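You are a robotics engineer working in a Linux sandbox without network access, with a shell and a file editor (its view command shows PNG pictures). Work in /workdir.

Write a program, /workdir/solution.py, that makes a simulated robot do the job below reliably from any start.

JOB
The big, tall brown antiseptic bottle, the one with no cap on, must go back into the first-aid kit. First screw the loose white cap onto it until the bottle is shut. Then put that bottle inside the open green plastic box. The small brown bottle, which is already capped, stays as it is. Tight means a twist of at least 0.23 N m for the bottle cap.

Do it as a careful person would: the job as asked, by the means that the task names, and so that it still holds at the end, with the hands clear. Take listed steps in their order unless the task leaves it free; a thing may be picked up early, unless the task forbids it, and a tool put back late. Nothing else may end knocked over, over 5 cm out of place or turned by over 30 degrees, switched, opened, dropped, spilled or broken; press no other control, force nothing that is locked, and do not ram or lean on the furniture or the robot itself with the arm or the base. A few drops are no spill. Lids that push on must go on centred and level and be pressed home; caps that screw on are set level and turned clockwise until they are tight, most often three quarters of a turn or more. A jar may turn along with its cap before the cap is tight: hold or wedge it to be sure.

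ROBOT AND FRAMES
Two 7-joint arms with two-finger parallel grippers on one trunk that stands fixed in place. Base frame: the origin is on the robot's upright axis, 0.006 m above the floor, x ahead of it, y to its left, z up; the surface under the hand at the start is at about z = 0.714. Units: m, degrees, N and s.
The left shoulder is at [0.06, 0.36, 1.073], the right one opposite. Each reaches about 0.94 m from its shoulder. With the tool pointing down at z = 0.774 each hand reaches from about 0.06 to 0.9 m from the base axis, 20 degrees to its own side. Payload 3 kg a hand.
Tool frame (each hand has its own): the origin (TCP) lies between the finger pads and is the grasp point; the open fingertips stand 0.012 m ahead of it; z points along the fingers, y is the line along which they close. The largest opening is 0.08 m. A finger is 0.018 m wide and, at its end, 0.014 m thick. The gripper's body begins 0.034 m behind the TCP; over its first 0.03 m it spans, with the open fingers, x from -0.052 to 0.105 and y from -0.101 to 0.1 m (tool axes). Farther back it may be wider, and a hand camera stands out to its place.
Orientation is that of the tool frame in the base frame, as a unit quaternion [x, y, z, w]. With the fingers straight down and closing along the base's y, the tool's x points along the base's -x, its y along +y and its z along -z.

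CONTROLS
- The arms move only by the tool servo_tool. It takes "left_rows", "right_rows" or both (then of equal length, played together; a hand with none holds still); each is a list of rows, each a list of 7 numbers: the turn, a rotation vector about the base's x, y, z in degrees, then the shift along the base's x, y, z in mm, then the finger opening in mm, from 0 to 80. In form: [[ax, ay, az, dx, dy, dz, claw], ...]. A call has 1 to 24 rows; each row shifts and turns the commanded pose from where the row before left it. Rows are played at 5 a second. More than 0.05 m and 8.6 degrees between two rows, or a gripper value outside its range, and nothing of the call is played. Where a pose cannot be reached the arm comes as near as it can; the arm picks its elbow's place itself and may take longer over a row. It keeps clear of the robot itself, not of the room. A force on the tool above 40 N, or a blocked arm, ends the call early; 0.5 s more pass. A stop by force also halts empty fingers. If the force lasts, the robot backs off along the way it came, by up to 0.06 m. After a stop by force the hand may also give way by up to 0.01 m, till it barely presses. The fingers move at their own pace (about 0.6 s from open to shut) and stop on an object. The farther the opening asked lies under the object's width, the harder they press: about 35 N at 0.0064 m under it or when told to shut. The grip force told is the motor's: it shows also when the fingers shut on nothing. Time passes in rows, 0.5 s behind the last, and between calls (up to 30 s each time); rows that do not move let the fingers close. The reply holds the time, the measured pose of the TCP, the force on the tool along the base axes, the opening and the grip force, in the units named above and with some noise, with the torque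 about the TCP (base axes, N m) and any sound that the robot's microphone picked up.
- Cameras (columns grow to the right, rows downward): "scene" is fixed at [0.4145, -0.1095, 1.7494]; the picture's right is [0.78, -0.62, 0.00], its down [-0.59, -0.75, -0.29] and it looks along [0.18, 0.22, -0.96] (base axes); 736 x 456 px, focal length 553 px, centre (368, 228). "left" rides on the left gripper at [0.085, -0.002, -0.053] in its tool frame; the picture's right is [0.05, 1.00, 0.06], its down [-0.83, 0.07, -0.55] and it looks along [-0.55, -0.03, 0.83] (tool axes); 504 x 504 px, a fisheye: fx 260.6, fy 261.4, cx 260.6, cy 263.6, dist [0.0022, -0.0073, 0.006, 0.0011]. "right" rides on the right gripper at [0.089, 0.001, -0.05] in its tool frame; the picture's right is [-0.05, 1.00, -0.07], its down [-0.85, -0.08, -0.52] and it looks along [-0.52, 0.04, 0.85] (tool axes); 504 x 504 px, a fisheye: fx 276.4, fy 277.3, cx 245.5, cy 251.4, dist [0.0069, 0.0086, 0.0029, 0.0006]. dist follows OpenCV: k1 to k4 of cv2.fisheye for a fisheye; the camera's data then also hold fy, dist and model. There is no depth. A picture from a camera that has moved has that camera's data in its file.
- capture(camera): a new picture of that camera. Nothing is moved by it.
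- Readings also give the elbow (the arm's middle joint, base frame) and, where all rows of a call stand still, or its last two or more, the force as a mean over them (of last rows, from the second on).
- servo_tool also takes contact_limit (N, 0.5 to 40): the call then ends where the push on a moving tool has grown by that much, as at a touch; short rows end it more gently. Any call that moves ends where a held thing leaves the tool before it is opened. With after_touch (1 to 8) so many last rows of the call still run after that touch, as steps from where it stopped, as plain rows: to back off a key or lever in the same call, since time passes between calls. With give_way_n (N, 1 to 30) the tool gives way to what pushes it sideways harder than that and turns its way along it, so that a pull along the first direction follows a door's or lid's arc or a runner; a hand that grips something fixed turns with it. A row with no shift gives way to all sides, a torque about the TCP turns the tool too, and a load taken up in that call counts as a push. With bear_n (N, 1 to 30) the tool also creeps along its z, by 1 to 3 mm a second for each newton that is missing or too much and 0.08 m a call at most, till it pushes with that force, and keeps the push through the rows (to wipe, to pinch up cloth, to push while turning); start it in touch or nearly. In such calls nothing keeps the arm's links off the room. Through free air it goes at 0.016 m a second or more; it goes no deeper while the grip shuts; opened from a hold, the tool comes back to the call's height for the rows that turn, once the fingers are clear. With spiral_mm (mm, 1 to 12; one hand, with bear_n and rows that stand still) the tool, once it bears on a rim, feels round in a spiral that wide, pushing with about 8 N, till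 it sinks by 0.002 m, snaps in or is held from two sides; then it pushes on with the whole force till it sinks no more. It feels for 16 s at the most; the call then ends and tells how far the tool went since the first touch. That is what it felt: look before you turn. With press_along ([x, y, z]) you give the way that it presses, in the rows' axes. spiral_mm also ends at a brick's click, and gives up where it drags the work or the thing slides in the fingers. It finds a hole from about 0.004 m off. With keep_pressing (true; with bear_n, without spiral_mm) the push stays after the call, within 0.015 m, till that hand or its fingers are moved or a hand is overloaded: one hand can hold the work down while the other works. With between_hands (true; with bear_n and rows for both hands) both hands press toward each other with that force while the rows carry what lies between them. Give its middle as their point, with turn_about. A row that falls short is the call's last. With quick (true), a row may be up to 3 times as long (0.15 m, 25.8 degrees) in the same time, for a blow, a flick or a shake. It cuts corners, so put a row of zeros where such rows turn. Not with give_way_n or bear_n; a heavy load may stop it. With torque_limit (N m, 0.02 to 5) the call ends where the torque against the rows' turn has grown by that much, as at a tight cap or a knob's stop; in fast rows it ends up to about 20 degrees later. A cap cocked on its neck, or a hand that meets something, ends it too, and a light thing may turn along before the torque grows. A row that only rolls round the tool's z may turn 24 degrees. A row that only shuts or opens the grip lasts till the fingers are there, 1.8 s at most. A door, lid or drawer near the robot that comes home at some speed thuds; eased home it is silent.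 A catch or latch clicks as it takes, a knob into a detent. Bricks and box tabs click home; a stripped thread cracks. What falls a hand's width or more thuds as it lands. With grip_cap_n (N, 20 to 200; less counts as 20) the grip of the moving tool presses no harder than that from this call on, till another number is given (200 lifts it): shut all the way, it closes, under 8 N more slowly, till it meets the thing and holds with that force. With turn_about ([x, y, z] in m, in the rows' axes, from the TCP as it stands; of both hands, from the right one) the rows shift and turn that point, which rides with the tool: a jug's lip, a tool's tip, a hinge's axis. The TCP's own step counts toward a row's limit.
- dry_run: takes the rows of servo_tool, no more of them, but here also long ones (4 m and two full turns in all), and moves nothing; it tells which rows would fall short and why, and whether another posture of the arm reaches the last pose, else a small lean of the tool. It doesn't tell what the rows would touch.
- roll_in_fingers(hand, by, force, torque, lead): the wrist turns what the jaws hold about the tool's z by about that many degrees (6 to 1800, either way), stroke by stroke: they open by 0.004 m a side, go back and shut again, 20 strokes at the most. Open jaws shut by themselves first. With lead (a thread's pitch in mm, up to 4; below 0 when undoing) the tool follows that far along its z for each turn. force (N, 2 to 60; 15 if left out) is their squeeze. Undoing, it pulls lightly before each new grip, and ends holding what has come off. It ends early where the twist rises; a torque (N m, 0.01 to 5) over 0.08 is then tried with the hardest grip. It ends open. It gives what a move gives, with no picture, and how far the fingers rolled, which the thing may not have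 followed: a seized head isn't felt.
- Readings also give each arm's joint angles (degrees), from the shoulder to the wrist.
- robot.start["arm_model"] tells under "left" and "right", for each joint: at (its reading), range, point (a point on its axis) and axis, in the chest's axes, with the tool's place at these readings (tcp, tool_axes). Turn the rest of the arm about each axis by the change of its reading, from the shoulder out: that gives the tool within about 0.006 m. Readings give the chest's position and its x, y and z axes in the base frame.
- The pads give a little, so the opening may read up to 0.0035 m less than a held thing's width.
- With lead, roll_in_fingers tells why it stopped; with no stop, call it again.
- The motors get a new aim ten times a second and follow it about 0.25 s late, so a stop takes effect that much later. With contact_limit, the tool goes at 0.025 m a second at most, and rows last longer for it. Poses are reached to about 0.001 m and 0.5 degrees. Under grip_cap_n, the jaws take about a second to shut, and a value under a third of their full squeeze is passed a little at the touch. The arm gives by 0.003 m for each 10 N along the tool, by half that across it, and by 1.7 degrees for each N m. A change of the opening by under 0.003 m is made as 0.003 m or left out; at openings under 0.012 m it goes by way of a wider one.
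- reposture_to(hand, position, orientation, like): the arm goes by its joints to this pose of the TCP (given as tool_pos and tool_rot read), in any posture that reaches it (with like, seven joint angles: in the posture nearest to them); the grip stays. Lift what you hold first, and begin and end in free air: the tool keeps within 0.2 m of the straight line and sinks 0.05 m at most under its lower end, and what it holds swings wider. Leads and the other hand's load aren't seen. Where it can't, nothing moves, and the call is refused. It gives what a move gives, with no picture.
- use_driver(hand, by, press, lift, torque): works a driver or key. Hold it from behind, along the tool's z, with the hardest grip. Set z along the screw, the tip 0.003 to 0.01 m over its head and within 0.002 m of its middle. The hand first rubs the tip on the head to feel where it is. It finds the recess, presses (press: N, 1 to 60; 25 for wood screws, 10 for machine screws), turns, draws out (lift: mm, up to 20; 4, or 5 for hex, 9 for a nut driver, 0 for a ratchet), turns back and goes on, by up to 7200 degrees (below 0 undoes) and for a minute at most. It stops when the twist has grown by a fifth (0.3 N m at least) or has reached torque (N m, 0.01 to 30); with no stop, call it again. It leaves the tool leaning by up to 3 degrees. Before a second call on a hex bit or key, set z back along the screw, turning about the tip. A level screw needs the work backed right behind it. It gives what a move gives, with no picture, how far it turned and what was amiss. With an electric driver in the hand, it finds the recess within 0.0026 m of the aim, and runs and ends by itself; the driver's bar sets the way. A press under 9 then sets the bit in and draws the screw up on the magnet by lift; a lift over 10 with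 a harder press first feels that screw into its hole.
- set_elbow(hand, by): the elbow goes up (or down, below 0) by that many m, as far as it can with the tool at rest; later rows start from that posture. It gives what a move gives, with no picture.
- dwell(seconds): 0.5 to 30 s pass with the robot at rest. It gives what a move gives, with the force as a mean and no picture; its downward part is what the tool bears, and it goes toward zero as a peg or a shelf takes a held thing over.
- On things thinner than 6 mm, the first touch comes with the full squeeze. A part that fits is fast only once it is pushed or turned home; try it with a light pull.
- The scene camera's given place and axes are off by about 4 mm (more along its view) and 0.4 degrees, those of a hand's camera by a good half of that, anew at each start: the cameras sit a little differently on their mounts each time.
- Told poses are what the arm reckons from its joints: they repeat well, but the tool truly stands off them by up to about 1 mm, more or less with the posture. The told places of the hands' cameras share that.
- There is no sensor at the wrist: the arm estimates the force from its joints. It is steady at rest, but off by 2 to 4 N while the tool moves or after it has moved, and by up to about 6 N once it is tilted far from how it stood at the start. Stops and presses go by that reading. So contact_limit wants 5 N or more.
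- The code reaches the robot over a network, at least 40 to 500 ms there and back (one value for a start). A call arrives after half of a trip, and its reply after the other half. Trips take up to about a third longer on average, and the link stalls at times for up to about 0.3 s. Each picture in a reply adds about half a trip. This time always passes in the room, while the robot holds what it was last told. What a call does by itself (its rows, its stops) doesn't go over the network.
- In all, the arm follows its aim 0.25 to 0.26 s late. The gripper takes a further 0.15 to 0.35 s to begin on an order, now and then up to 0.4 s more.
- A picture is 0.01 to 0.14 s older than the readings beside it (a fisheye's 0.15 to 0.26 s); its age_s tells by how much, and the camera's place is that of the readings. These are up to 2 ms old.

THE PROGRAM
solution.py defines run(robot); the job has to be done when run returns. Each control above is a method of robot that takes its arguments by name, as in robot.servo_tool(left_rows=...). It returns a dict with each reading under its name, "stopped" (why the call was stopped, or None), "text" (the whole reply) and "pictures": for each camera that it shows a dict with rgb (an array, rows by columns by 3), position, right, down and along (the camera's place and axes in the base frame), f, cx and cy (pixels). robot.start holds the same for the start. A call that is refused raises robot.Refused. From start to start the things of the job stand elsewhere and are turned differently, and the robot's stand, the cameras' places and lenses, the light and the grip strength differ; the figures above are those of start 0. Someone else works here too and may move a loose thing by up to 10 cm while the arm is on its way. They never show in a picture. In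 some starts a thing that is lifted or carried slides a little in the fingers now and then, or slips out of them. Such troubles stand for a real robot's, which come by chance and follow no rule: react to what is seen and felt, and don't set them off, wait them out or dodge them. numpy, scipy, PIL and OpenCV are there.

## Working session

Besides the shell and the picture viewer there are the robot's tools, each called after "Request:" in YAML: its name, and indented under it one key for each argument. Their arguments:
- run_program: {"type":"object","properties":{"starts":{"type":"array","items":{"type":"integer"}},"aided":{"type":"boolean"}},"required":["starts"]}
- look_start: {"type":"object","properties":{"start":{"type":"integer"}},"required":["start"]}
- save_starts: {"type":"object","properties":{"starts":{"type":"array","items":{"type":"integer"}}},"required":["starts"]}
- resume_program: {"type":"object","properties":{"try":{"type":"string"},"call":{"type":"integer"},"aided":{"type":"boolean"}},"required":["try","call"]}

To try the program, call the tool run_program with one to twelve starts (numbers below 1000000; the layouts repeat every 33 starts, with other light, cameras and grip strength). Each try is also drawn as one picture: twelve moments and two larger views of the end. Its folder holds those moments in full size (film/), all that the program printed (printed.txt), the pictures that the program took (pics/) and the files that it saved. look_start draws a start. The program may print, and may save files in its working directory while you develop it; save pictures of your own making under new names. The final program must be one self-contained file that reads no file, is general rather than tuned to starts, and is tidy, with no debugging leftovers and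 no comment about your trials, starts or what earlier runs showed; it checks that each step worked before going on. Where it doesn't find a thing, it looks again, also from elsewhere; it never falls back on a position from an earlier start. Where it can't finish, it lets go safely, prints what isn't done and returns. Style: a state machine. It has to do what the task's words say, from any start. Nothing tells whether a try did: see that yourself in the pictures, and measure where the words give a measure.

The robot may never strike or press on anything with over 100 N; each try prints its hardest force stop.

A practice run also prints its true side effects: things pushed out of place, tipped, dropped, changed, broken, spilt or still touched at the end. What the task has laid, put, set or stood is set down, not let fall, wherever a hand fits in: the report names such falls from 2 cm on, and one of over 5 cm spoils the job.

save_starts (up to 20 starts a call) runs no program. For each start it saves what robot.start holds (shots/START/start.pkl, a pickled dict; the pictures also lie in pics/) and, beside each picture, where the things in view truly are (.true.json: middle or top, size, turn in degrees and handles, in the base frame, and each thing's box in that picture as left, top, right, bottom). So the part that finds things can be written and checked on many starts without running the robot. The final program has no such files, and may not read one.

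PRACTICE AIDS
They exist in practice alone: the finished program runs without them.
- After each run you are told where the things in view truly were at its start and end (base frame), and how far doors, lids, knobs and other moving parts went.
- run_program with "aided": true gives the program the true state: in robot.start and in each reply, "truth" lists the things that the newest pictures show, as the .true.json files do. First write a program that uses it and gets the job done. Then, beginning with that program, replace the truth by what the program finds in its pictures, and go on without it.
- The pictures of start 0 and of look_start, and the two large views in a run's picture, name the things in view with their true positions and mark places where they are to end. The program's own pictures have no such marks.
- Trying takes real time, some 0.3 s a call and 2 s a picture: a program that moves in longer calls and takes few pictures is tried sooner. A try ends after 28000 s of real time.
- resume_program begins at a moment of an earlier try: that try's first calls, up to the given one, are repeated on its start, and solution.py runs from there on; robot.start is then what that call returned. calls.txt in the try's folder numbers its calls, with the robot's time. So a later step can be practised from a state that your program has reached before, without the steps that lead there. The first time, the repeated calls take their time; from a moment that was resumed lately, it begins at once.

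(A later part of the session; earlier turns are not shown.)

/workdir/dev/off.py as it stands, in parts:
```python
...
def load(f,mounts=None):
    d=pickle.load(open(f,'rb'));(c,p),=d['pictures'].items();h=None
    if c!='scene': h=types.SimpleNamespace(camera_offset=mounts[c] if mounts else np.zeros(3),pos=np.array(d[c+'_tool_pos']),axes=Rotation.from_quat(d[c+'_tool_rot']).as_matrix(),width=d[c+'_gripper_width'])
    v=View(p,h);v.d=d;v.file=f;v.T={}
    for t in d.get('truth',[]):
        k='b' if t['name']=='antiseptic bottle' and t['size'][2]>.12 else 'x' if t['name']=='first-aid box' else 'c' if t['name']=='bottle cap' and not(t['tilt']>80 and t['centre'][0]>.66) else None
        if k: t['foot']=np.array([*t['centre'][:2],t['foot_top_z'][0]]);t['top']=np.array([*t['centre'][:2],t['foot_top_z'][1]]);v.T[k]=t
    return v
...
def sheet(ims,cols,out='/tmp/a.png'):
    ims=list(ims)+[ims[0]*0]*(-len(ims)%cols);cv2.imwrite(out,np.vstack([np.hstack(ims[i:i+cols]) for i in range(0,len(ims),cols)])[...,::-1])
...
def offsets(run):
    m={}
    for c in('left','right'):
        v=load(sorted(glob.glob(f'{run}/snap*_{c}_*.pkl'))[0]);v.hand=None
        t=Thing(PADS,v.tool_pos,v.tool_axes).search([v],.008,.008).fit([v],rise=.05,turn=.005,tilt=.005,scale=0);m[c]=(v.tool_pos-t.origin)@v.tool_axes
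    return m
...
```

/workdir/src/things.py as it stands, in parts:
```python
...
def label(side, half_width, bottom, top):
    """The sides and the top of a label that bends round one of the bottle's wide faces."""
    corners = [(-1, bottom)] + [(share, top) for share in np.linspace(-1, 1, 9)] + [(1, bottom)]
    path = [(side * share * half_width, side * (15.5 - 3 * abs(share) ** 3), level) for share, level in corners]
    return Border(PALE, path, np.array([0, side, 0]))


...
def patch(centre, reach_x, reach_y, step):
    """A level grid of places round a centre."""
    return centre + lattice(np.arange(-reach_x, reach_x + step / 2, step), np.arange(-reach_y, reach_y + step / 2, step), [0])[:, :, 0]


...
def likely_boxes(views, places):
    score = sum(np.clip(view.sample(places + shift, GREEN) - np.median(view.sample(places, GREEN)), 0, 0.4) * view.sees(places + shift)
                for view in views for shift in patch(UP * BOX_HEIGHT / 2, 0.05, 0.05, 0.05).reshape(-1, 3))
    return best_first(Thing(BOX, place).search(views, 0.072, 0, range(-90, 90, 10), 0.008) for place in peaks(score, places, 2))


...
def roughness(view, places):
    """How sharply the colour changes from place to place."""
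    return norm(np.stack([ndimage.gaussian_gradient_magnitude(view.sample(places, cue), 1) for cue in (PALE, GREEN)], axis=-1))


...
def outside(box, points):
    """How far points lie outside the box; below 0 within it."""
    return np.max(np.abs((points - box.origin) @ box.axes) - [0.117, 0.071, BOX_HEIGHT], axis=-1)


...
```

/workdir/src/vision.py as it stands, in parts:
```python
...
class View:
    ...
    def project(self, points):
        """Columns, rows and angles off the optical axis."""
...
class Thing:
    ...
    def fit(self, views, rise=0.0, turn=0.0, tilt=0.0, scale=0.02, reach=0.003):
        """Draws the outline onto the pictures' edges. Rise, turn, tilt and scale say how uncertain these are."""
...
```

Request:
run_program:
  starts: [2002,2003,2005,2010,2004,2006]

```text
start 2002: the program ran to its end; ended at 313 s after 209 calls; force stops 0; side effects: none; picture: runs/018_start2002/film.png
truly, at the start (base frame, m): antiseptic bottle middle [0.367, 0.022, 0.794], turned 52.0 degrees; first-aid box middle [0.782, 0.054, 0.765], turned -89.0 degrees; tablet strip middle [0.635, -0.081, 0.741], turned -148.0 degrees; plaster pack middle [0.63, -0.072, 0.733], turned -148.0 degrees; tube cap middle [0.765, -0.118, 0.738], turned 7.0 degrees; ointment tube middle [0.76, -0.08, 0.733], turned 7.0 degrees; antiseptic bottle middle [0.7, 0.053, 0.743], turned 1.0 degrees; crepe bandage middle [0.812, -0.069, 0.749]; bottle cap middle [0.518, 0.084, 0.738], turned -82.0 degrees; medicine spoon middle [0.752, 0.001, 0.734], turned -87.0 degrees; tablet strip middle [0.655, 0.168, 0.73], turned 18.0 degrees; tape spool middle [0.725, 0.192, 0.741], turned -89.0 degrees; vitamin strip middle [0.759, 0.04, 0.733], turned -88.0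 degrees; empty foil wrapper middle [0.785, 0.023, 0.737], its own corners [[0.753, 0.029, 0.736], [0.762, -0.001, 0.737], [0.818, 0.017, 0.736], [0.808, 0.047, 0.736]], 100% lying open; bottle cap middle [0.699, 0.096, 0.743], turned 1.0 degrees; cut tablet strip middle [0.731, 0.082, 0.733], turned -89.0 degrees
truly, at the end (base frame, m): antiseptic bottle middle [0.787, 0.089, 0.797], turned 0.0 degrees; first-aid box middle [0.782, 0.054, 0.765], turned -89.0 degrees; bottle cap middle [0.787, 0.089, 0.856], turned -173.0 degrees; tablet strip middle [0.655, 0.168, 0.73], turned 18.0 degrees; tape spool middle [0.725, 0.192, 0.741], turned -89.0 degrees; eye drop carton middle [0.765, 0.186, 0.743], turned -91.0 degrees; short tablet strip middle [0.719, 0.11, 0.746], turned 91.0 degrees
The cap took a twist of 0.44 N m.
Done: the bottle is shut and in the box.

start 2003: the program ran to its end; ended at 522 s after 315 calls; force stops 0; side effects: none; picture: runs/018_start2003/film.png
truly, at the start (base frame, m): antiseptic bottle middle [0.501, 0.044, 0.789], turned 144.0 degrees; first-aid box middle [0.86, 0.033, 0.76], turned -93.0 degrees; bottle cap middle [0.587, 0.089, 0.734], turned -69.0 degrees; tablet strip middle [0.754, 0.156, 0.726], turned 0.0 degrees; tablet strip middle [0.734, -0.124, 0.737], turned -43.0 degrees; plaster pack middle [0.726, -0.132, 0.729], turned -43.0 degrees; tape spool middle [0.815, 0.175, 0.736], turned -94.0 degrees; bottle cap middle [0.781, 0.081, 0.739], turned -3.0 degrees; short tablet strip middle [0.802, 0.094, 0.742], turned 86.0 degrees; eye drop carton middle [0.854, 0.166, 0.739], turned -96.0 degrees; cotton wool wad middle [0.826, 0.118, 0.732]; tube cap middle [0.829, -0.136,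 0.733], turned 2.0 degrees; antiseptic bottle middle [0.778, 0.038, 0.739], turned -3.0 degrees; ointment tube middle [0.827, -0.099, 0.729], turned 2.0 degrees; cut tablet strip middle [0.812, 0.065, 0.729], turned -93.0 degrees; crepe bandage middle [0.88, -0.092, 0.745]
truly, at the end (base frame, m): antiseptic bottle middle [0.867, 0.067, 0.792], turned -7.0 degrees; first-aid box middle [0.86, 0.033, 0.76], turned -93.0 degrees
The cap took a twist of 0.34 N m.
Done: the bottle is shut and in the box.

start 2005: the program ran to its end; ended at 369 s after 236 calls; force stops 0; side effects: none; picture: runs/018_start2005/film.png
truly, at the start (base frame, m): antiseptic bottle middle [0.463, -0.05, 0.78], turned 111.0 degrees; first-aid box middle [0.838, -0.084, 0.751], turned -95.0 degrees; tablet strip middle [0.736, 0.043, 0.716], turned -2.0 degrees; tape spool middle [0.797, 0.06, 0.727], turned -96.0 degrees; bottle cap middle [0.574, -0.024, 0.724], turned -145.0 degrees; eye drop carton middle [0.836, 0.05, 0.728], turned -98.0 degrees; tablet strip middle [0.711, -0.238, 0.726], turned -80.0 degrees; plaster pack middle [0.701, -0.239, 0.719], turned -80.0 degrees; cotton wool wad middle [0.808, 0.008, 0.723]; short tablet strip middle [0.782, -0.021, 0.732], turned 84.0 degrees; bottle cap middle [0.76, -0.033, 0.729], turned -5.0 degrees; cut tablet strip middle [0.791, -0.05, 0.719], turned -95.0 degrees; tube cap middle [0.801, -0.251, 0.724], turned 0.0 degrees; antiseptic bottle middle [0.756, -0.076, 0.729], turned -5.0 degrees; ointment tube middle [0.801, -0.214, 0.719], turned 0.0 degrees; cotton bud pouch middle [0.911, 0.036, 0.721]
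truly, at the end (base frame, m): antiseptic bottle middle [0.847, -0.051, 0.783], turned -6.0 degrees; first-aid box middle [0.838, -0.084, 0.751], turned -95.0 degrees; tablet strip middle [0.711, -0.238, 0.726], turned -80.0 degrees; plaster pack middle [0.701, -0.239, 0.719], turned -80.0 degrees
The cap took a twist of 0.40 N m.
Done: the bottle is shut and in the box.

start 2010: the program ran to its end; ended at 1057 s after 836 calls; force stops 0; side effects: none; picture: runs/018_start2010/film.png
truly, at the start (base frame, m): antiseptic bottle middle [0.283, -0.009, 0.796], turned -52.0 degrees; first-aid box middle [0.77, 0.06, 0.767], turned -87.0 degrees; tablet strip middle [0.622, -0.084, 0.743], turned -135.0 degrees; tablet strip middle [0.62, 0.164, 0.732], turned 18.0 degrees; plaster pack middle [0.615, -0.076, 0.735], turned -135.0 degrees; bottle cap middle [0.51, 0.096, 0.74], turned -103.0 degrees; tape spool middle [0.709, 0.196, 0.743], turned -87.0 degrees; short tablet strip middle [0.705, 0.114, 0.748], turned 93.0 degrees; bottle cap middle [0.686, 0.099, 0.745], turned 3.0 degrees; eye drop carton middle [0.749, 0.192, 0.746], turned -89.0 degrees; cotton wool wad middle [0.729, 0.148, 0.738]; antiseptic bottle middle [0.688, 0.056, 0.745], turned 3.0 degrees; cut tablet strip middle [0.719, 0.087, 0.735], turned -87.0 degrees
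truly, at the end (base frame, m): antiseptic bottle middle [0.449, -0.202, 0.756], turned 175.0 degrees; first-aid box middle [0.77, 0.06, 0.767], turned -87.0 degrees; bottle cap middle [0.448, -0.261, 0.755], turned 178.0 degrees; tablet strip middle [0.62, 0.164, 0.732], turned 18.0 degrees; tape spool middle [0.709, 0.196, 0.743], turned -87.0 degrees; eye drop carton middle [0.749, 0.192, 0.746], turned -89.0 degrees; short tablet strip middle [0.705, 0.114, 0.748], turned 93.0 degrees; bottle cap middle [0.686, 0.099, 0.745], turned 3.0 degrees; cotton wool wad middle [0.729, 0.148, 0.738]
The cap took a twist of 0.33 N m.
Stopped, as find_bottle keeps failing. Not done:  the bottle is not seen in the box.

start 2004: the program ran to its end; ended at 278 s after 200 calls; force stops 0; side effects: none; picture: runs/018_start2004/film.png
truly, at the start (base frame, m): antiseptic bottle middle [0.518, -0.236, 0.793], turned -86.0 degrees; first-aid box middle [0.81, 0.085, 0.764], turned -89.0 degrees; bottle cap middle [0.727, 0.127, 0.742], turned 1.0 degrees; short tablet strip middle [0.747, 0.142, 0.745], turned 90.0 degrees; antiseptic bottle middle [0.728, 0.084, 0.742], turned 1.0 degrees; tablet strip middle [0.694, 0.2, 0.729], turned 5.0 degrees; cotton wool wad middle [0.771, 0.17, 0.735]; tape spool middle [0.754, 0.224, 0.739], turned 91.0 degrees; cut tablet strip middle [0.76, 0.114, 0.732], turned -89.0 degrees; bottle cap middle [0.545, 0.119, 0.737], turned -70.0 degrees; eye drop carton middle [0.794, 0.218, 0.741], turned -91.0 degrees; vitamin strip middle [0.787, 0.071, 0.733], turned -88.0 degrees; medicine spoon middle [0.78, 0.032, 0.733], turned -88.0 degrees; empty foil wrapper middle [0.813, 0.054, 0.736], its own corners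 [[0.781, 0.06, 0.736], [0.79, 0.031, 0.736], [0.845, 0.048, 0.735], [0.836, 0.078, 0.735]], 100% lying open; tablet strip middle [0.702, -0.058, 0.74], turned -120.0 degrees; plaster pack middle [0.694, -0.052, 0.732], turned -120.0 degrees
truly, at the end (base frame, m): antiseptic bottle middle [0.814, 0.119, 0.796], turned -180.0 degrees; first-aid box middle [0.81, 0.085, 0.764], turned -89.0 degrees; bottle cap middle [0.814, 0.119, 0.855], turned -157.0 degrees; tablet strip middle [0.694, 0.2, 0.729], turned 5.0 degrees; tape spool middle [0.754, 0.224, 0.739], turned 91.0 degrees; bottle cap middle [0.727, 0.127, 0.742], turned 1.0 degrees; short tablet strip middle [0.747, 0.142, 0.745], turned 90.0 degrees
The cap took a twist of 0.44 N m.
Done: the bottle is shut and in the box.

start 2006: the program ran to its end; ended at 790 s after 490 calls; force stops 0; side effects: none; picture: runs/018_start2006/film.png
truly, at the start (base frame, m): antiseptic bottle middle [0.299, -0.118, 0.778], turned -89.0 degrees; first-aid box middle [0.812, -0.064, 0.749], turned -96.0 degrees; tablet strip middle [0.68, -0.18, 0.725], turned -123.0 degrees; plaster pack middle [0.672, -0.173, 0.717], turned -124.0 degrees; bottle cap middle [0.56, 0.012, 0.723], turned -144.0 degrees; tablet strip middle [0.71, 0.064, 0.715], turned -2.0 degrees; tape spool middle [0.772, 0.08, 0.726], turned -96.0 degrees; bottle cap middle [0.734, -0.012, 0.728], turned -5.0 degrees; short tablet strip middle [0.756, 0.0, 0.73], turned 84.0 degrees; ointment tube middle [0.774, -0.193, 0.718], turned 0.0 degrees; cotton wool wad middle [0.782, 0.028, 0.722]; antiseptic bottle middle [0.73, -0.055, 0.728], turned -5.0 degrees; eye drop carton middle [0.811, 0.07, 0.726], turned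 -98.0 degrees
truly, at the end (base frame, m): antiseptic bottle middle [0.451, -0.23, 0.778], turned -92.0 degrees; first-aid box middle [0.812, -0.064, 0.749], turned -96.0 degrees; bottle cap middle [0.451, -0.23, 0.837], turned -146.0 degrees
The cap took a twist of 0.41 N m.
Stopped, as check_bottle keeps failing. Not done:  the bottle is not seen in the box.
```

```bash
cd /workdir && cat > dev/lg.sh <<'E'
#!/bin/bash
# brief log: states, notes and stops
grep -E "^(==|   ##)|\['|dry " $1/log.txt | grep -v 'state: plan' | grep -v 'every row is in reach' | sed -E 's/ F \[.* w / w /; s/; the commanded pose is now the measured one//' | cut -c1-${2:-190}
E
chmod +x dev/lg.sh; dev/lg.sh runs/018_start2003 | grep -vE 'study|pads'; echo; dev/lg.sh runs/018_start2006 | grep -vE 'study|pads' | head -50
```

```text
== state: prepare
== state: find_box
   ## box [0.8623, 0.0318, 0.7241] -4.4161 6.0699 [0.6231, 0.602, 0.598]
== state: find_cap
   ## cap guess [0.589, 0.088, 0.7435]
   ## cap pose [0.5871, 0.0888, 0.7364] [0.0, 0.0, 1.0] [0.85, 0.85, 1.0] -0.0721 [0.5833, 0.5833, 0.6115, 0.6115, 0.6778, 0.6778, 0.9, 0.9]
== state: find_bottle
   ## bottle guess [0.5, 0.045, 0.723] 5.5479 [0.0, 0.0, 1.0]
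   ## bottle [0.5012, 0.0445, 0.7248] 143.401 [0.9434, 1.0, 0.8208]
== state: choose_spots
   ## spots [0.45, -0.1382, 0.7248] [0.45, -0.1382, 0.7248]
== state: stand_bottle
== state: check_bottle
   ## bottle [0.45, -0.1376, 0.7245] 91.6122 [0.9423, 0.9151, 1.0]
== state: hold_bottle
== state: measure_mouth
== state: pick_cap
== state: seat_cap
107 159.2 servo l {} [0.5868, 0.0888, 0.9155] w 0.0008 0.2 q [26, 19, 0, 117, 0, 43, -62] ['heard: thud', 'stopped in row 8 (left hand): the held thing left the tool']
== state: check_cap
   ## cap pose [0.6908, 0.1126, 0.7382] [0.9992, 0.0398, 0.0] [1.0, 0.6, 0.5] 0.2952 [0.0444, 0.05, 0.0556, 0.3389, 0.3944, 0.5278, 0.6167, 0.7]
== state: clear_cap
== state: fetch_cap
== state: check_cap
   ## cap pose [0.4418, 0.0805, 0.7376] [0.7258, 0.6879, 0.0] [0.6667, 1.0, 1.0] 0.065 [0.5389, 0.5389, 0.8333, 0.8333, 0.8833, 0.8833, 0.8889, 0.8889]
== state: clear_cap
== state: tip_cap
== state: check_cap
   ## cap pose [0.4458, 0.0689, 0.7353] [0.0, 0.0, 1.0] [0.7, 0.9333, 1.0] -0.0633 [0.6444, 0.6444, 0.65, 0.65, 0.6556, 0.6556, 0.8778, 0.8778]
== state: hold_bottle
== state: measure_mouth
== state: pick_cap
== state: seat_cap
   ## seat [0.0487, -0.3932, 28.4254] [-1.0, -1.3, 0.3] 15.5
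220 347.4 servo l {'bear_n': 10, 'spiral_': 3} [0.4521, -0.1368, 0.8738] w 0.0218 22.9 q [96, 42, -50, 106, 42, 52, -64] ['the left tool went since the first touch: [0.0018, 0.001, -0.013]',
   ## spiral [2.5487, 0.4068, 15.2254] [-0.5, -2.4, 1.1]
== state: check_seat
   ## on neck [1.8662, 0.0488, 7.6725]
== state: screw_cap
   ## stroke -0.025 25.0 0.0336 [0.3, -0.7, 1.4] [0.4825, 0.3769, 0.0783]
   ## stroke -0.03 25.0 0.0344 [1.4, -2.2, -0.3] [-0.0175, 0.4769, 0.0783]
   ## stroke 0.045 25.0 0.0336 [0.8, -0.5, 1.7] [0.1825, 0.2769, 0.1783]
   ## stroke -0.055 25.0 0.0344 [2.2, -1.9, -0.6] [-0.0175, 0.3769, 0.0783]
   ## stroke 0.075 25.0 0.0336 [0.0, -0.7, 0.3] [-0.0175, 0.5769, 0.0783]
   ## stroke 0.29 25.0 0.0344 [-1.3, 0.0, 0.9] [-0.3175, 0.7769, -0.2217]
   ## stroke 0.255 29.0 0.0336 [0.0, 0.0, 0.9] [-0.1175, 0.4769, 0.6507]
   ## stroke 0.345 33.0 0.0336 [0.3, -0.3, -0.3] [-0.6175, 0.1769, -0.3493]
== The cap took a twist of 0.34 N m.
== state: check_shut
   ## shut [1.9406, -0.2778, 3.6112]
== state: choose_berth
   ## box [0.8594, 0.0344, 0.7245] -3.7558 [0.9792] 0.9955
   ## berth [0.006, 0.0338, 0.003]
== state: pick_bottle
== state: stow_bottle
   ## box [0.8601, 0.0344, 0.7245] -4.1074 [0.8974] 0.9984
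== state: check_stowed
== state: finish
== Done: the bottle is shut and in the box.

== state: prepare
== state: find_box
   ## box [0.8121, -0.0634, 0.7106] -5.423 5.0521 [0.6048, 0.6154, 0.4519]
== state: find_cap
   ## cap guess [0.56, 0.012, 0.7315]
   ## cap pose [0.5604, 0.0115, 0.7218] [0.0, 0.0, 1.0] [0.9833, 0.9, 0.9333] -0.0517 [0.6722, 0.6722, 0.6833, 0.6833, 0.7222, 0.7222, 0.9389, 0.9389]
== state: find_bottle
   ## bottle guess [0.306, -0.124, 0.717] 3.7782 [0.0, 0.0, 1.0]
   ## bottle [0.2995, -0.1178, 0.7129] -88.6259 [0.6698, 0.8846, 1.0]
== state: choose_spots
   ## spots [0.45, -0.23, 0.7129] [0.45, -0.23, 0.7129]
== state: stand_bottle
== state: check_bottle
   ## bottle [0.4503, -0.2305, 0.7132] -89.9341 [0.9245, 0.8269, 1.0]
== state: hold_bottle
== state: measure_mouth
== state: pick_cap
== state: seat_cap
   ## seat [-0.3738, 0.449, -0.3442] [1.6, -0.4, 0.9] -0.5
== state: check_seat
   ## on neck [-0.1733, 0.4111, 7.9203]
== state: screw_cap
   ## stroke -0.005 25.0 0.0338 [1.3, 0.8, -0.9] [-0.1005, 0.0046, -0.6507]
   ## stroke 0.035 25.0 0.0343 [2.2, 0.2, -0.9] [-0.2005, -0.2954, 0.0493]
   ## stroke 0.005 25.0 0.0335 [-0.2, 1.7, -0.5] [-0.1005, 0.2046, -0.7507]
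   ## stroke -0.005 25.0 0.0335 [-1.1, 0.9, -1.7] [-0.3005, 0.1046, -0.9507]
   ## stroke 0.045 25.0 0.0343 [-0.9, 0.6, -0.3] [0.0995, 0.2046, -0.0507]
   ## stroke 0.41 25.0 0.0343 [0.1, -0.5, -0.2] [0.4995, 0.0046, -1.0507]
   ## stroke 0.33 29.0 0.0346 [-0.8, 0.6, -4.1] [0.4995, 0.6046, -0.2303]
== The cap took a twist of 0.41 N m.
== state: check_shut
   ## shut [-0.0974, 0.9349, 3.7192]
== state: choose_berth
   ## box [0.8123, -0.0634, 0.7132] -5.983 [0.8958] 0.9977
   ## berth [0.006, 0.0339, 0.003]
== state: pick_bottle
184 296.6 servo l {} [0.4594, -0.2503, 0.9425] w 0.0799 0.1 q [65, 69, 1, 29, -34, 105, -55] ['left hand out of reach, approached as far as the arm can: row 13 (row 13: the arm is stretched;
187 299.8 servo l {} [0.4525, -0.2469, 0.9073] w 0.0529 0.0 q [67, 74, -3, 23, -28, 106, -52] ['left hand out of reach, approached as far as the arm can: row 2 (row 2: the arm is stretched; 
189 302.4 servo l {} [0.4511, -0.247, 0.9088] w 0.077 0.0 q [69, 71, -11, 30, -20, 103, -53] ['left hand out of reach, approached as far as the arm can: row 1 (row 1: the arm is stretched; s
== state: check_bottle
190 304.0 servo l {} [0.4509, -0.2455, 0.9509] w 0.0799 0.1 q [72, 70, -21, 27, -12, 106, -57] ['left hand out of reach, approached as far as the arm can: row 2 (row 2: the arm is stretched;
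   ## bottle [0.4508, -0.2306, 0.7119] -90.9681 [0.8774, 0.8365, 0.9792]
== state: choose_berth
   ## box [0.8124, -0.0636, 0.7119] -6.038 [0.8958] 1.0023
   ## berth [0.006, 0.0341, 0.003]
== state: pick_bottle
211 339.0 servo l {} [0.4571, -0.2531, 0.9414] w 0.0799 0.0 q [69, 68, -9, 31, -24, 102, -57] ['left hand out of reach, approached as far as the arm can: row 12 (row 12: the arm is stretched
214 342.0 servo l {} [0.4519, -0.249, 0.9064] w 0.0529 0.1 q [69, 73, -12, 27, -20, 104, -53] ['left hand out of reach, approached as far as the arm can: row 2 (row 2: the arm is stretched; 
216 344.7 servo l {} [0.4498, -0.2502, 0.9074] w 0.077 0.0 q [69, 73, -12, 27, -20, 104, -53] ['left hand out of reach, approached as far as the arm can: row 1 (row 1: the arm is stretched; 
== state: check_bottle
```

```bash
cd /workdir && dev/lg.sh runs/018_start2010 | grep -vE 'pads' | head -100
```

```text
== state: prepare
== state: find_box
   ## box [0.7701, 0.0592, 0.7247] 2.4095 8.249 [0.8438, 0.7708, 0.7549]
== state: find_cap
   ## cap guess [0.512, 0.096, 0.7465]
   ## cap pose [0.5099, 0.0961, 0.741] [0.0, 0.0, 1.0] [1.0, 0.9, 1.0] -0.0723 [0.6889, 0.6889, 0.6889, 0.6889, 0.6944, 0.6944, 0.9667, 0.9667]
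== state: find_bottle
   ## bottle guess [0.251, 0.19, 0.723] 2.9515 [0.0, 0.0, 1.0]
   ## bottle guess [0.251, -0.004, 0.711] 2.8977 [0.0, 0.0, 1.0]
   ## study [0.2825, -0.0088, 0.8621] 0.9942 [0.9792, 0.9167, 0.9583]
   ## bottle [0.2825, -0.0088, 0.7306] -50.4963 [0.9519, 0.9375, 0.7692]
== state: choose_spots
   ## spots [0.45, -0.1108, 0.7306] [0.45, -0.1108, 0.7306]
== state: stand_bottle
== state: check_bottle
   ## study [0.4502, -0.1108, 0.8599] 0.9779 [1.0, 1.0, 1.0]
   ## bottle [0.4502, -0.1108, 0.7284] -91.949 [0.934, 0.9423, 1.0]
== state: hold_bottle
== state: measure_mouth
   ## study [0.4495, -0.1109, 0.8621] 0.973 [1.0, 1.0, 1.0]
== state: pick_cap
   ## study [0.5097, 0.0962, 0.751] 1.0013 [1.0, 1.0, 1.0]
== state: seat_cap
   ## seat [0.1497, 0.1594, -1.0601] [1.9, 2.3, -0.3] 1.0
== state: check_seat
   ## study [0.4495, -0.1113, 0.869] 1.007 [0.9167, 0.9583, 0.9583]
   ## on neck [0.0522, -0.4065, 6.8917]
== state: screw_cap
   ## stroke 0.01 25.0 0.0335 [1.7, 0.7, 0.2] [-0.1025, 0.009, -0.1747]
   ## stroke -0.015 25.0 0.0335 [2.0, 1.0, -0.4] [-0.0025, 0.609, -0.4747]
   ## stroke 0.015 25.0 0.0338 [0.8, 2.1, 0.4] [0.0975, 0.309, 0.0253]
   ## stroke -0.005 25.0 0.0345 [1.3, 1.9, -0.2] [-0.3025, 0.509, -0.4747]
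   ## stroke 0.01 25.0 0.0338 [3.2, 0.7, -0.7] [-0.2025, 0.609, -0.6829]
   ## stroke 0.28 25.0 0.0345 [1.1, 1.2, 0.4] [-0.2025, 0.309, 0.0171]
   ## stroke 0.33 29.0 0.0345 [1.7, 1.6, -0.3] [1.9975, 2.509, -0.6829]
== The cap took a twist of 0.33 N m.
== state: check_shut
   ## study [0.4497, -0.1121, 0.8653] 1.0056 [0.9375, 0.9792, 0.9375]
   ## shut [0.2299, -1.149, 3.2091]
== state: choose_berth
   ## box [0.7697, 0.0607, 0.7284] 3.3675 [0.9375] 1.0
   ## berth [0.006, 0.034, 0.003]
== state: pick_bottle
== state: stow_bottle
198 283.3 servo l {} [0.4481, -0.113, 0.9289] w 0.0127 0.0 q [47, 34, 16, 92, -40, 84, -38] ['heard: thud', 'stopped in row 4 (left hand): the held thing left the tool']
== state: check_bottle
   ## study [0.5329, 0.0158, 0.8748] 0.9972 [0.5, 0.0, 0.0]
   ## study [0.6468, 0.0765, 0.8716] 1.0612 [0.1875, 0.1875, 0.3958]
== state: find_bottle
   ## bottle guess [0.5985, 0.2374, 0.7434] 3.7927 [0.5, 0.866, 0.0]
   ## fallen [0.5945, 0.2548, 0.7487] [0.3352, 0.9421, -0.0051] [0.0976, 0.2353, 0.2849]
   ## bottle guess [0.225, 0.277, 0.7194] 3.5119 [0.0, 0.0, 1.0]
   ## bottle guess [0.225, 0.139, 0.7344] 3.2684 [0.0, 0.0, 1.0]
== state: find_bottle
   ## bottle guess [0.6728, 0.3319, 0.7434] 3.5101 [0.2588, 0.9659, 0.0]
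   ## fallen [0.6589, 0.3226, 0.7452] [0.2476, 0.9689, -0.0006] [0.2412, 0.1722, 0.2126]
   ## bottle guess [0.27, 0.205, 0.7314] 3.2254 [0.0, 0.0, 1.0]
   ## bottle guess [0.735, 0.028, 0.7374] 3.1038 [0.0, 0.0, 1.0]
   ## study [0.6216, 0.0726, 0.8746] 1.0264 [0.0833, 0.2083, 0.2917]
   ## study [0.5006, 0.0652, 0.882] 0.9974 [0.0, 0.5208, 0.0]
== state: find_bottle
   ## bottle guess [0.688, 0.08, 0.7374] 3.8111 [0.0, 0.0, 1.0]
   ## study [0.5745, 0.0909, 0.8862] 0.995 [0.0, 0.1667, 0.3333]
   ## study [0.461, 0.1423, 0.8581] 1.0 [0.0, 0.0, 0.1875]
   ## bottle guess [0.2338, 0.3769, 0.7434] 3.393 [0.2588, 0.9659, 0.0]
   ## fallen [0.2507, 0.3634, 0.747] [0.0557, 0.9984, 0.0049] [0.2012, 0.2134, 0.1325]
   ## bottle guess [0.266, 0.015, 0.7254] 2.8759 [0.0, 0.0, 1.0]
   ## study [0.1439, 0.0921, 0.8731] 1.007 [0.6875, 0.6875, 0.6875]
   ## bottle [0.1439, 0.0921, 0.7366] -92.0007 [0.6875, 0.6875, 0.6875]
== state: stand_bottle
== state: check_bottle
== state: find_bottle
   ## bottle guess [0.6749, 0.4539, 0.7434] 4.4307 [-0.7071, -0.7071, 0.0]
   ## fallen [0.6727, 0.4409, 0.7499] [-0.5379, -0.843, -0.004] [0.2337, 0.0934, 0.2988]
   ## bottle guess [0.235, 0.205, 0.7284] 4.0478 [0.0, 0.0, 1.0]
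405 544.2 servo l {} [0.237, 0.2081, 0.9643] w 0.08 0.0 q [-15, -99, 63, 173, 65, 101, -96] ['left hand out of reach, approached as far as the arm can: row 1 (row 1: joint 2, 4 at its end (1
   ## bottle guess [0.658, 0.261, 0.7194] 3.1822 [0.0, 0.0, 1.0]
   ## study [0.6552, 0.3662, 0.866] 0.9812 [0.1875, 0.375, 0.1458]
   ## study [0.6735, 0.4281, 0.8609] 1.0342 [0.4583, 0.3542, 0.1667]
== state: find_bottle
   ## bottle guess [0.455, -0.242, 0.7434] 4.7369 [0.0, 1.0, 0.0]
   ## fallen [0.4489, -0.2461, 0.7332] [-0.0367, 0.9971, 0.0662] [0.2644, 0.1809, 0.2353]
   ## bottle guess [0.708, 0.282, 0.7194] 3.4182 [0.0, 0.0, 1.0]
   ## study [0.6961, 0.3683, 0.8451] 0.9746 [0.1875, 0.3542, 0.2083]
   ## study [0.7034, 0.4391, 0.862] 1.0254 [0.5417, 0.3333, 0.2292]
   ## bottle guess [0.71, 0.043, 0.7224] 3.1885 [0.0, 0.0, 1.0]
   ## study [0.597, 0.0514, 0.8697] 0.9916 [0.1042, 0.2292, 0.3958]
   ## study [0.4813, 0.1002, 0.8543] 1.0004 [0.0417, 0.0, 0.1875]
== state: find_bottle
   ## bottle guess [0.6035, 0.2374, 0.7434] 3.8981 [0.5, 0.866, 0.0]
   ## fallen [0.5988, 0.2547, 0.749] [0.3467, 0.9376, -0.0268] [0.061, 0.1919, 0.2907]
   ## bottle guess [0.445, -0.243, 0.7224] 3.5754 [0.0, 0.0, 1.0]
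   ## study [0.4135, -0.2817, 0.8461] 1.0074 [0.1875, 0.0, 0.375]
   ## study [0.3591, -0.2866, 0.8807] 1.0016 [0.375, 0.0, 0.0]
   ## bottle guess [0.228, 0.205, 0.7224] 3.2305 [0.0, 0.0, 1.0]
554 723.2 servo l {} [0.2366, 0.2058, 0.9627] w 0.08 0.0 q [-15, -98, 64, 173, 65, 101, -99] ['left hand out of reach, approached as far as the arm can: row 10 (row 10: joint 2, 4 at its end
557 725.8 servo l {} [0.2345, 0.2296, 0.9873] w 0.08 0.0 q [-18, -98, 56, 173, 57, 102, -84] ['left hand out of reach, approached as far as the arm can: row 3 (row 3: joint 2, 4 at its end (
== state: find_bottle
   ## bottle guess [0.61, 0.272, 0.7254] 3.1377 [0.0, 0.0, 1.0]
   ## study [0.6305, 0.368, 0.8454] 0.9924 [0.2708, 0.4792, 0.125]
```

View /workdir/runs/018_start2010/film.png

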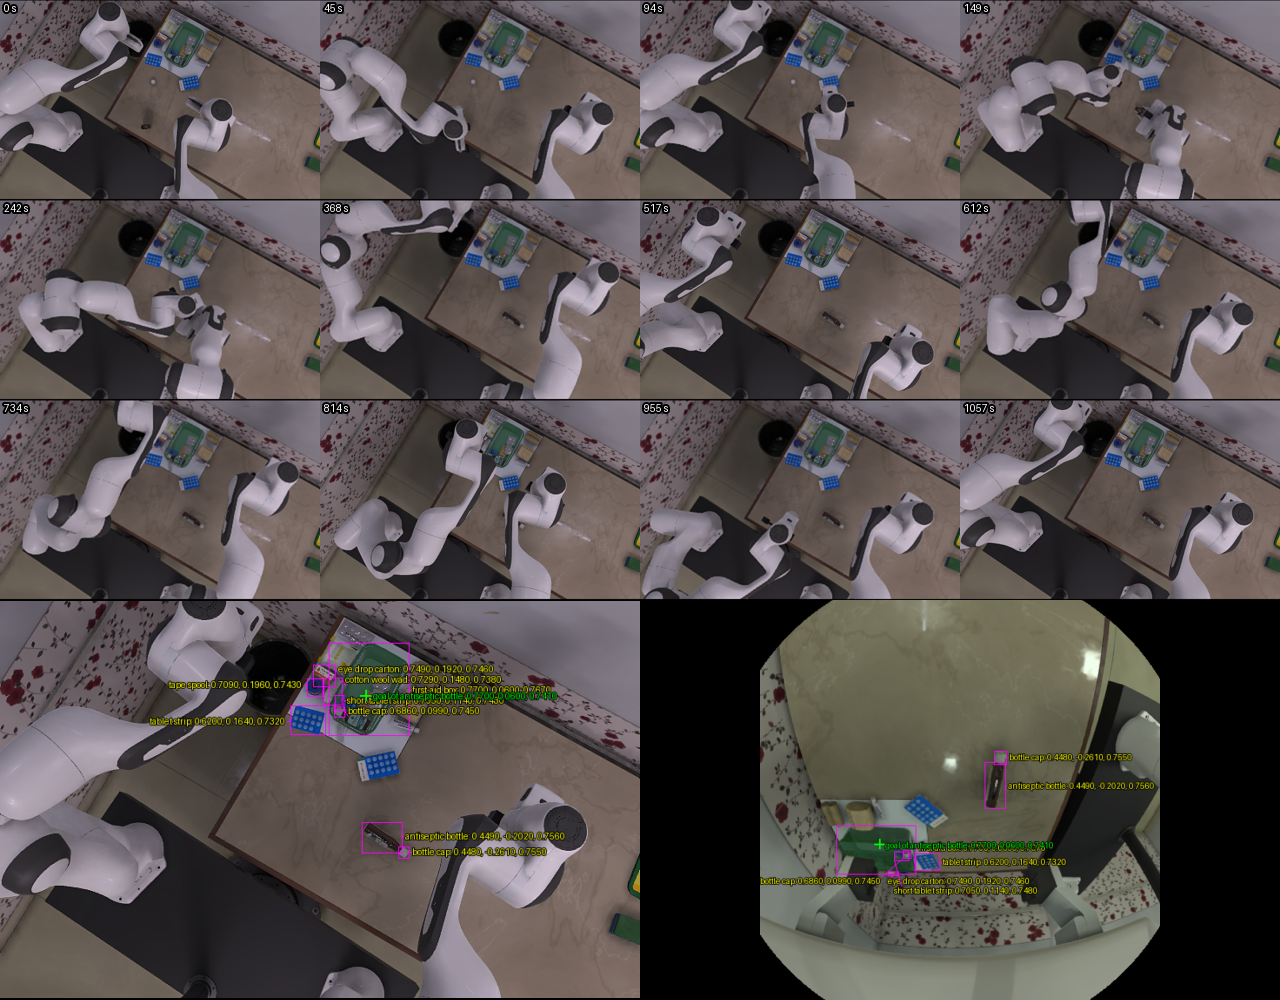

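```bash
cd /workdir && ls runs/014_start2000 | head -12; cat > /tmp/t.py <<'E'
exec(open('/workdir/dev/off.py').read())
ims=[]
for run in sorted(glob.glob('runs/01[478]_*')):
    m=offsets(run);V=[load(f,m) for f in sorted(glob.glob(run+'/snap0[345]_*'))]
    if len({v.file.split('_')[2] for v in V})<3: V=[load(f,m) for f in sorted(glob.glob(run+'/snap0[123]_*'))]
    box=likely_boxes(V,patch(np.array([.65,0,.72]),.39,.51,.015))[0].fit(V,rise=.003,turn=.2,scale=.01,reach=.012)
    near,far=.18,box.origin[0]+.1
    P=patch(np.array([(near+far)/2,-.08,.72]),(far-near)/2,.52,.004)
    R=[ndimage.maximum_filter(roughness(v,P),3) for v in V]
    r=np.median(R,axis=0)
    lab,n=ndimage.label(r<.06);big=lab==1+np.bincount(lab.ravel())[1:].argmax()
    pts=np.argwhere(big|(outside(box,P)<.03))[:,::-1].astype(np.int32)
    mask=cv2.fillConvexPoly(np.zeros(big.shape,np.uint8),cv2.convexHull(pts),1)
    u,w,_=V[2].project(P);im=cv2.remap(np.asarray(V[2].lens['rgb'],np.uint8),u.astype(np.float32),w.astype(np.float32),cv2.INTER_LINEAR)
    im[...,0][r>.06]=255; im[...,2][mask==0]=200
    ims.append(cv2.resize(im,(261,200)))
sheet(ims,5)
E
python3 /tmp/t.py
```

```text
calls.txt
film
film.png
log.txt
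pics
printed.txt
snap01_left_prepare.pkl
snap02_right_prepare.pkl
snap03_left_find_box.pkl
snap04_right_find_box.pkl
snap05_scene_find_box.pkl
snap06_left_find_cap.pkl
```

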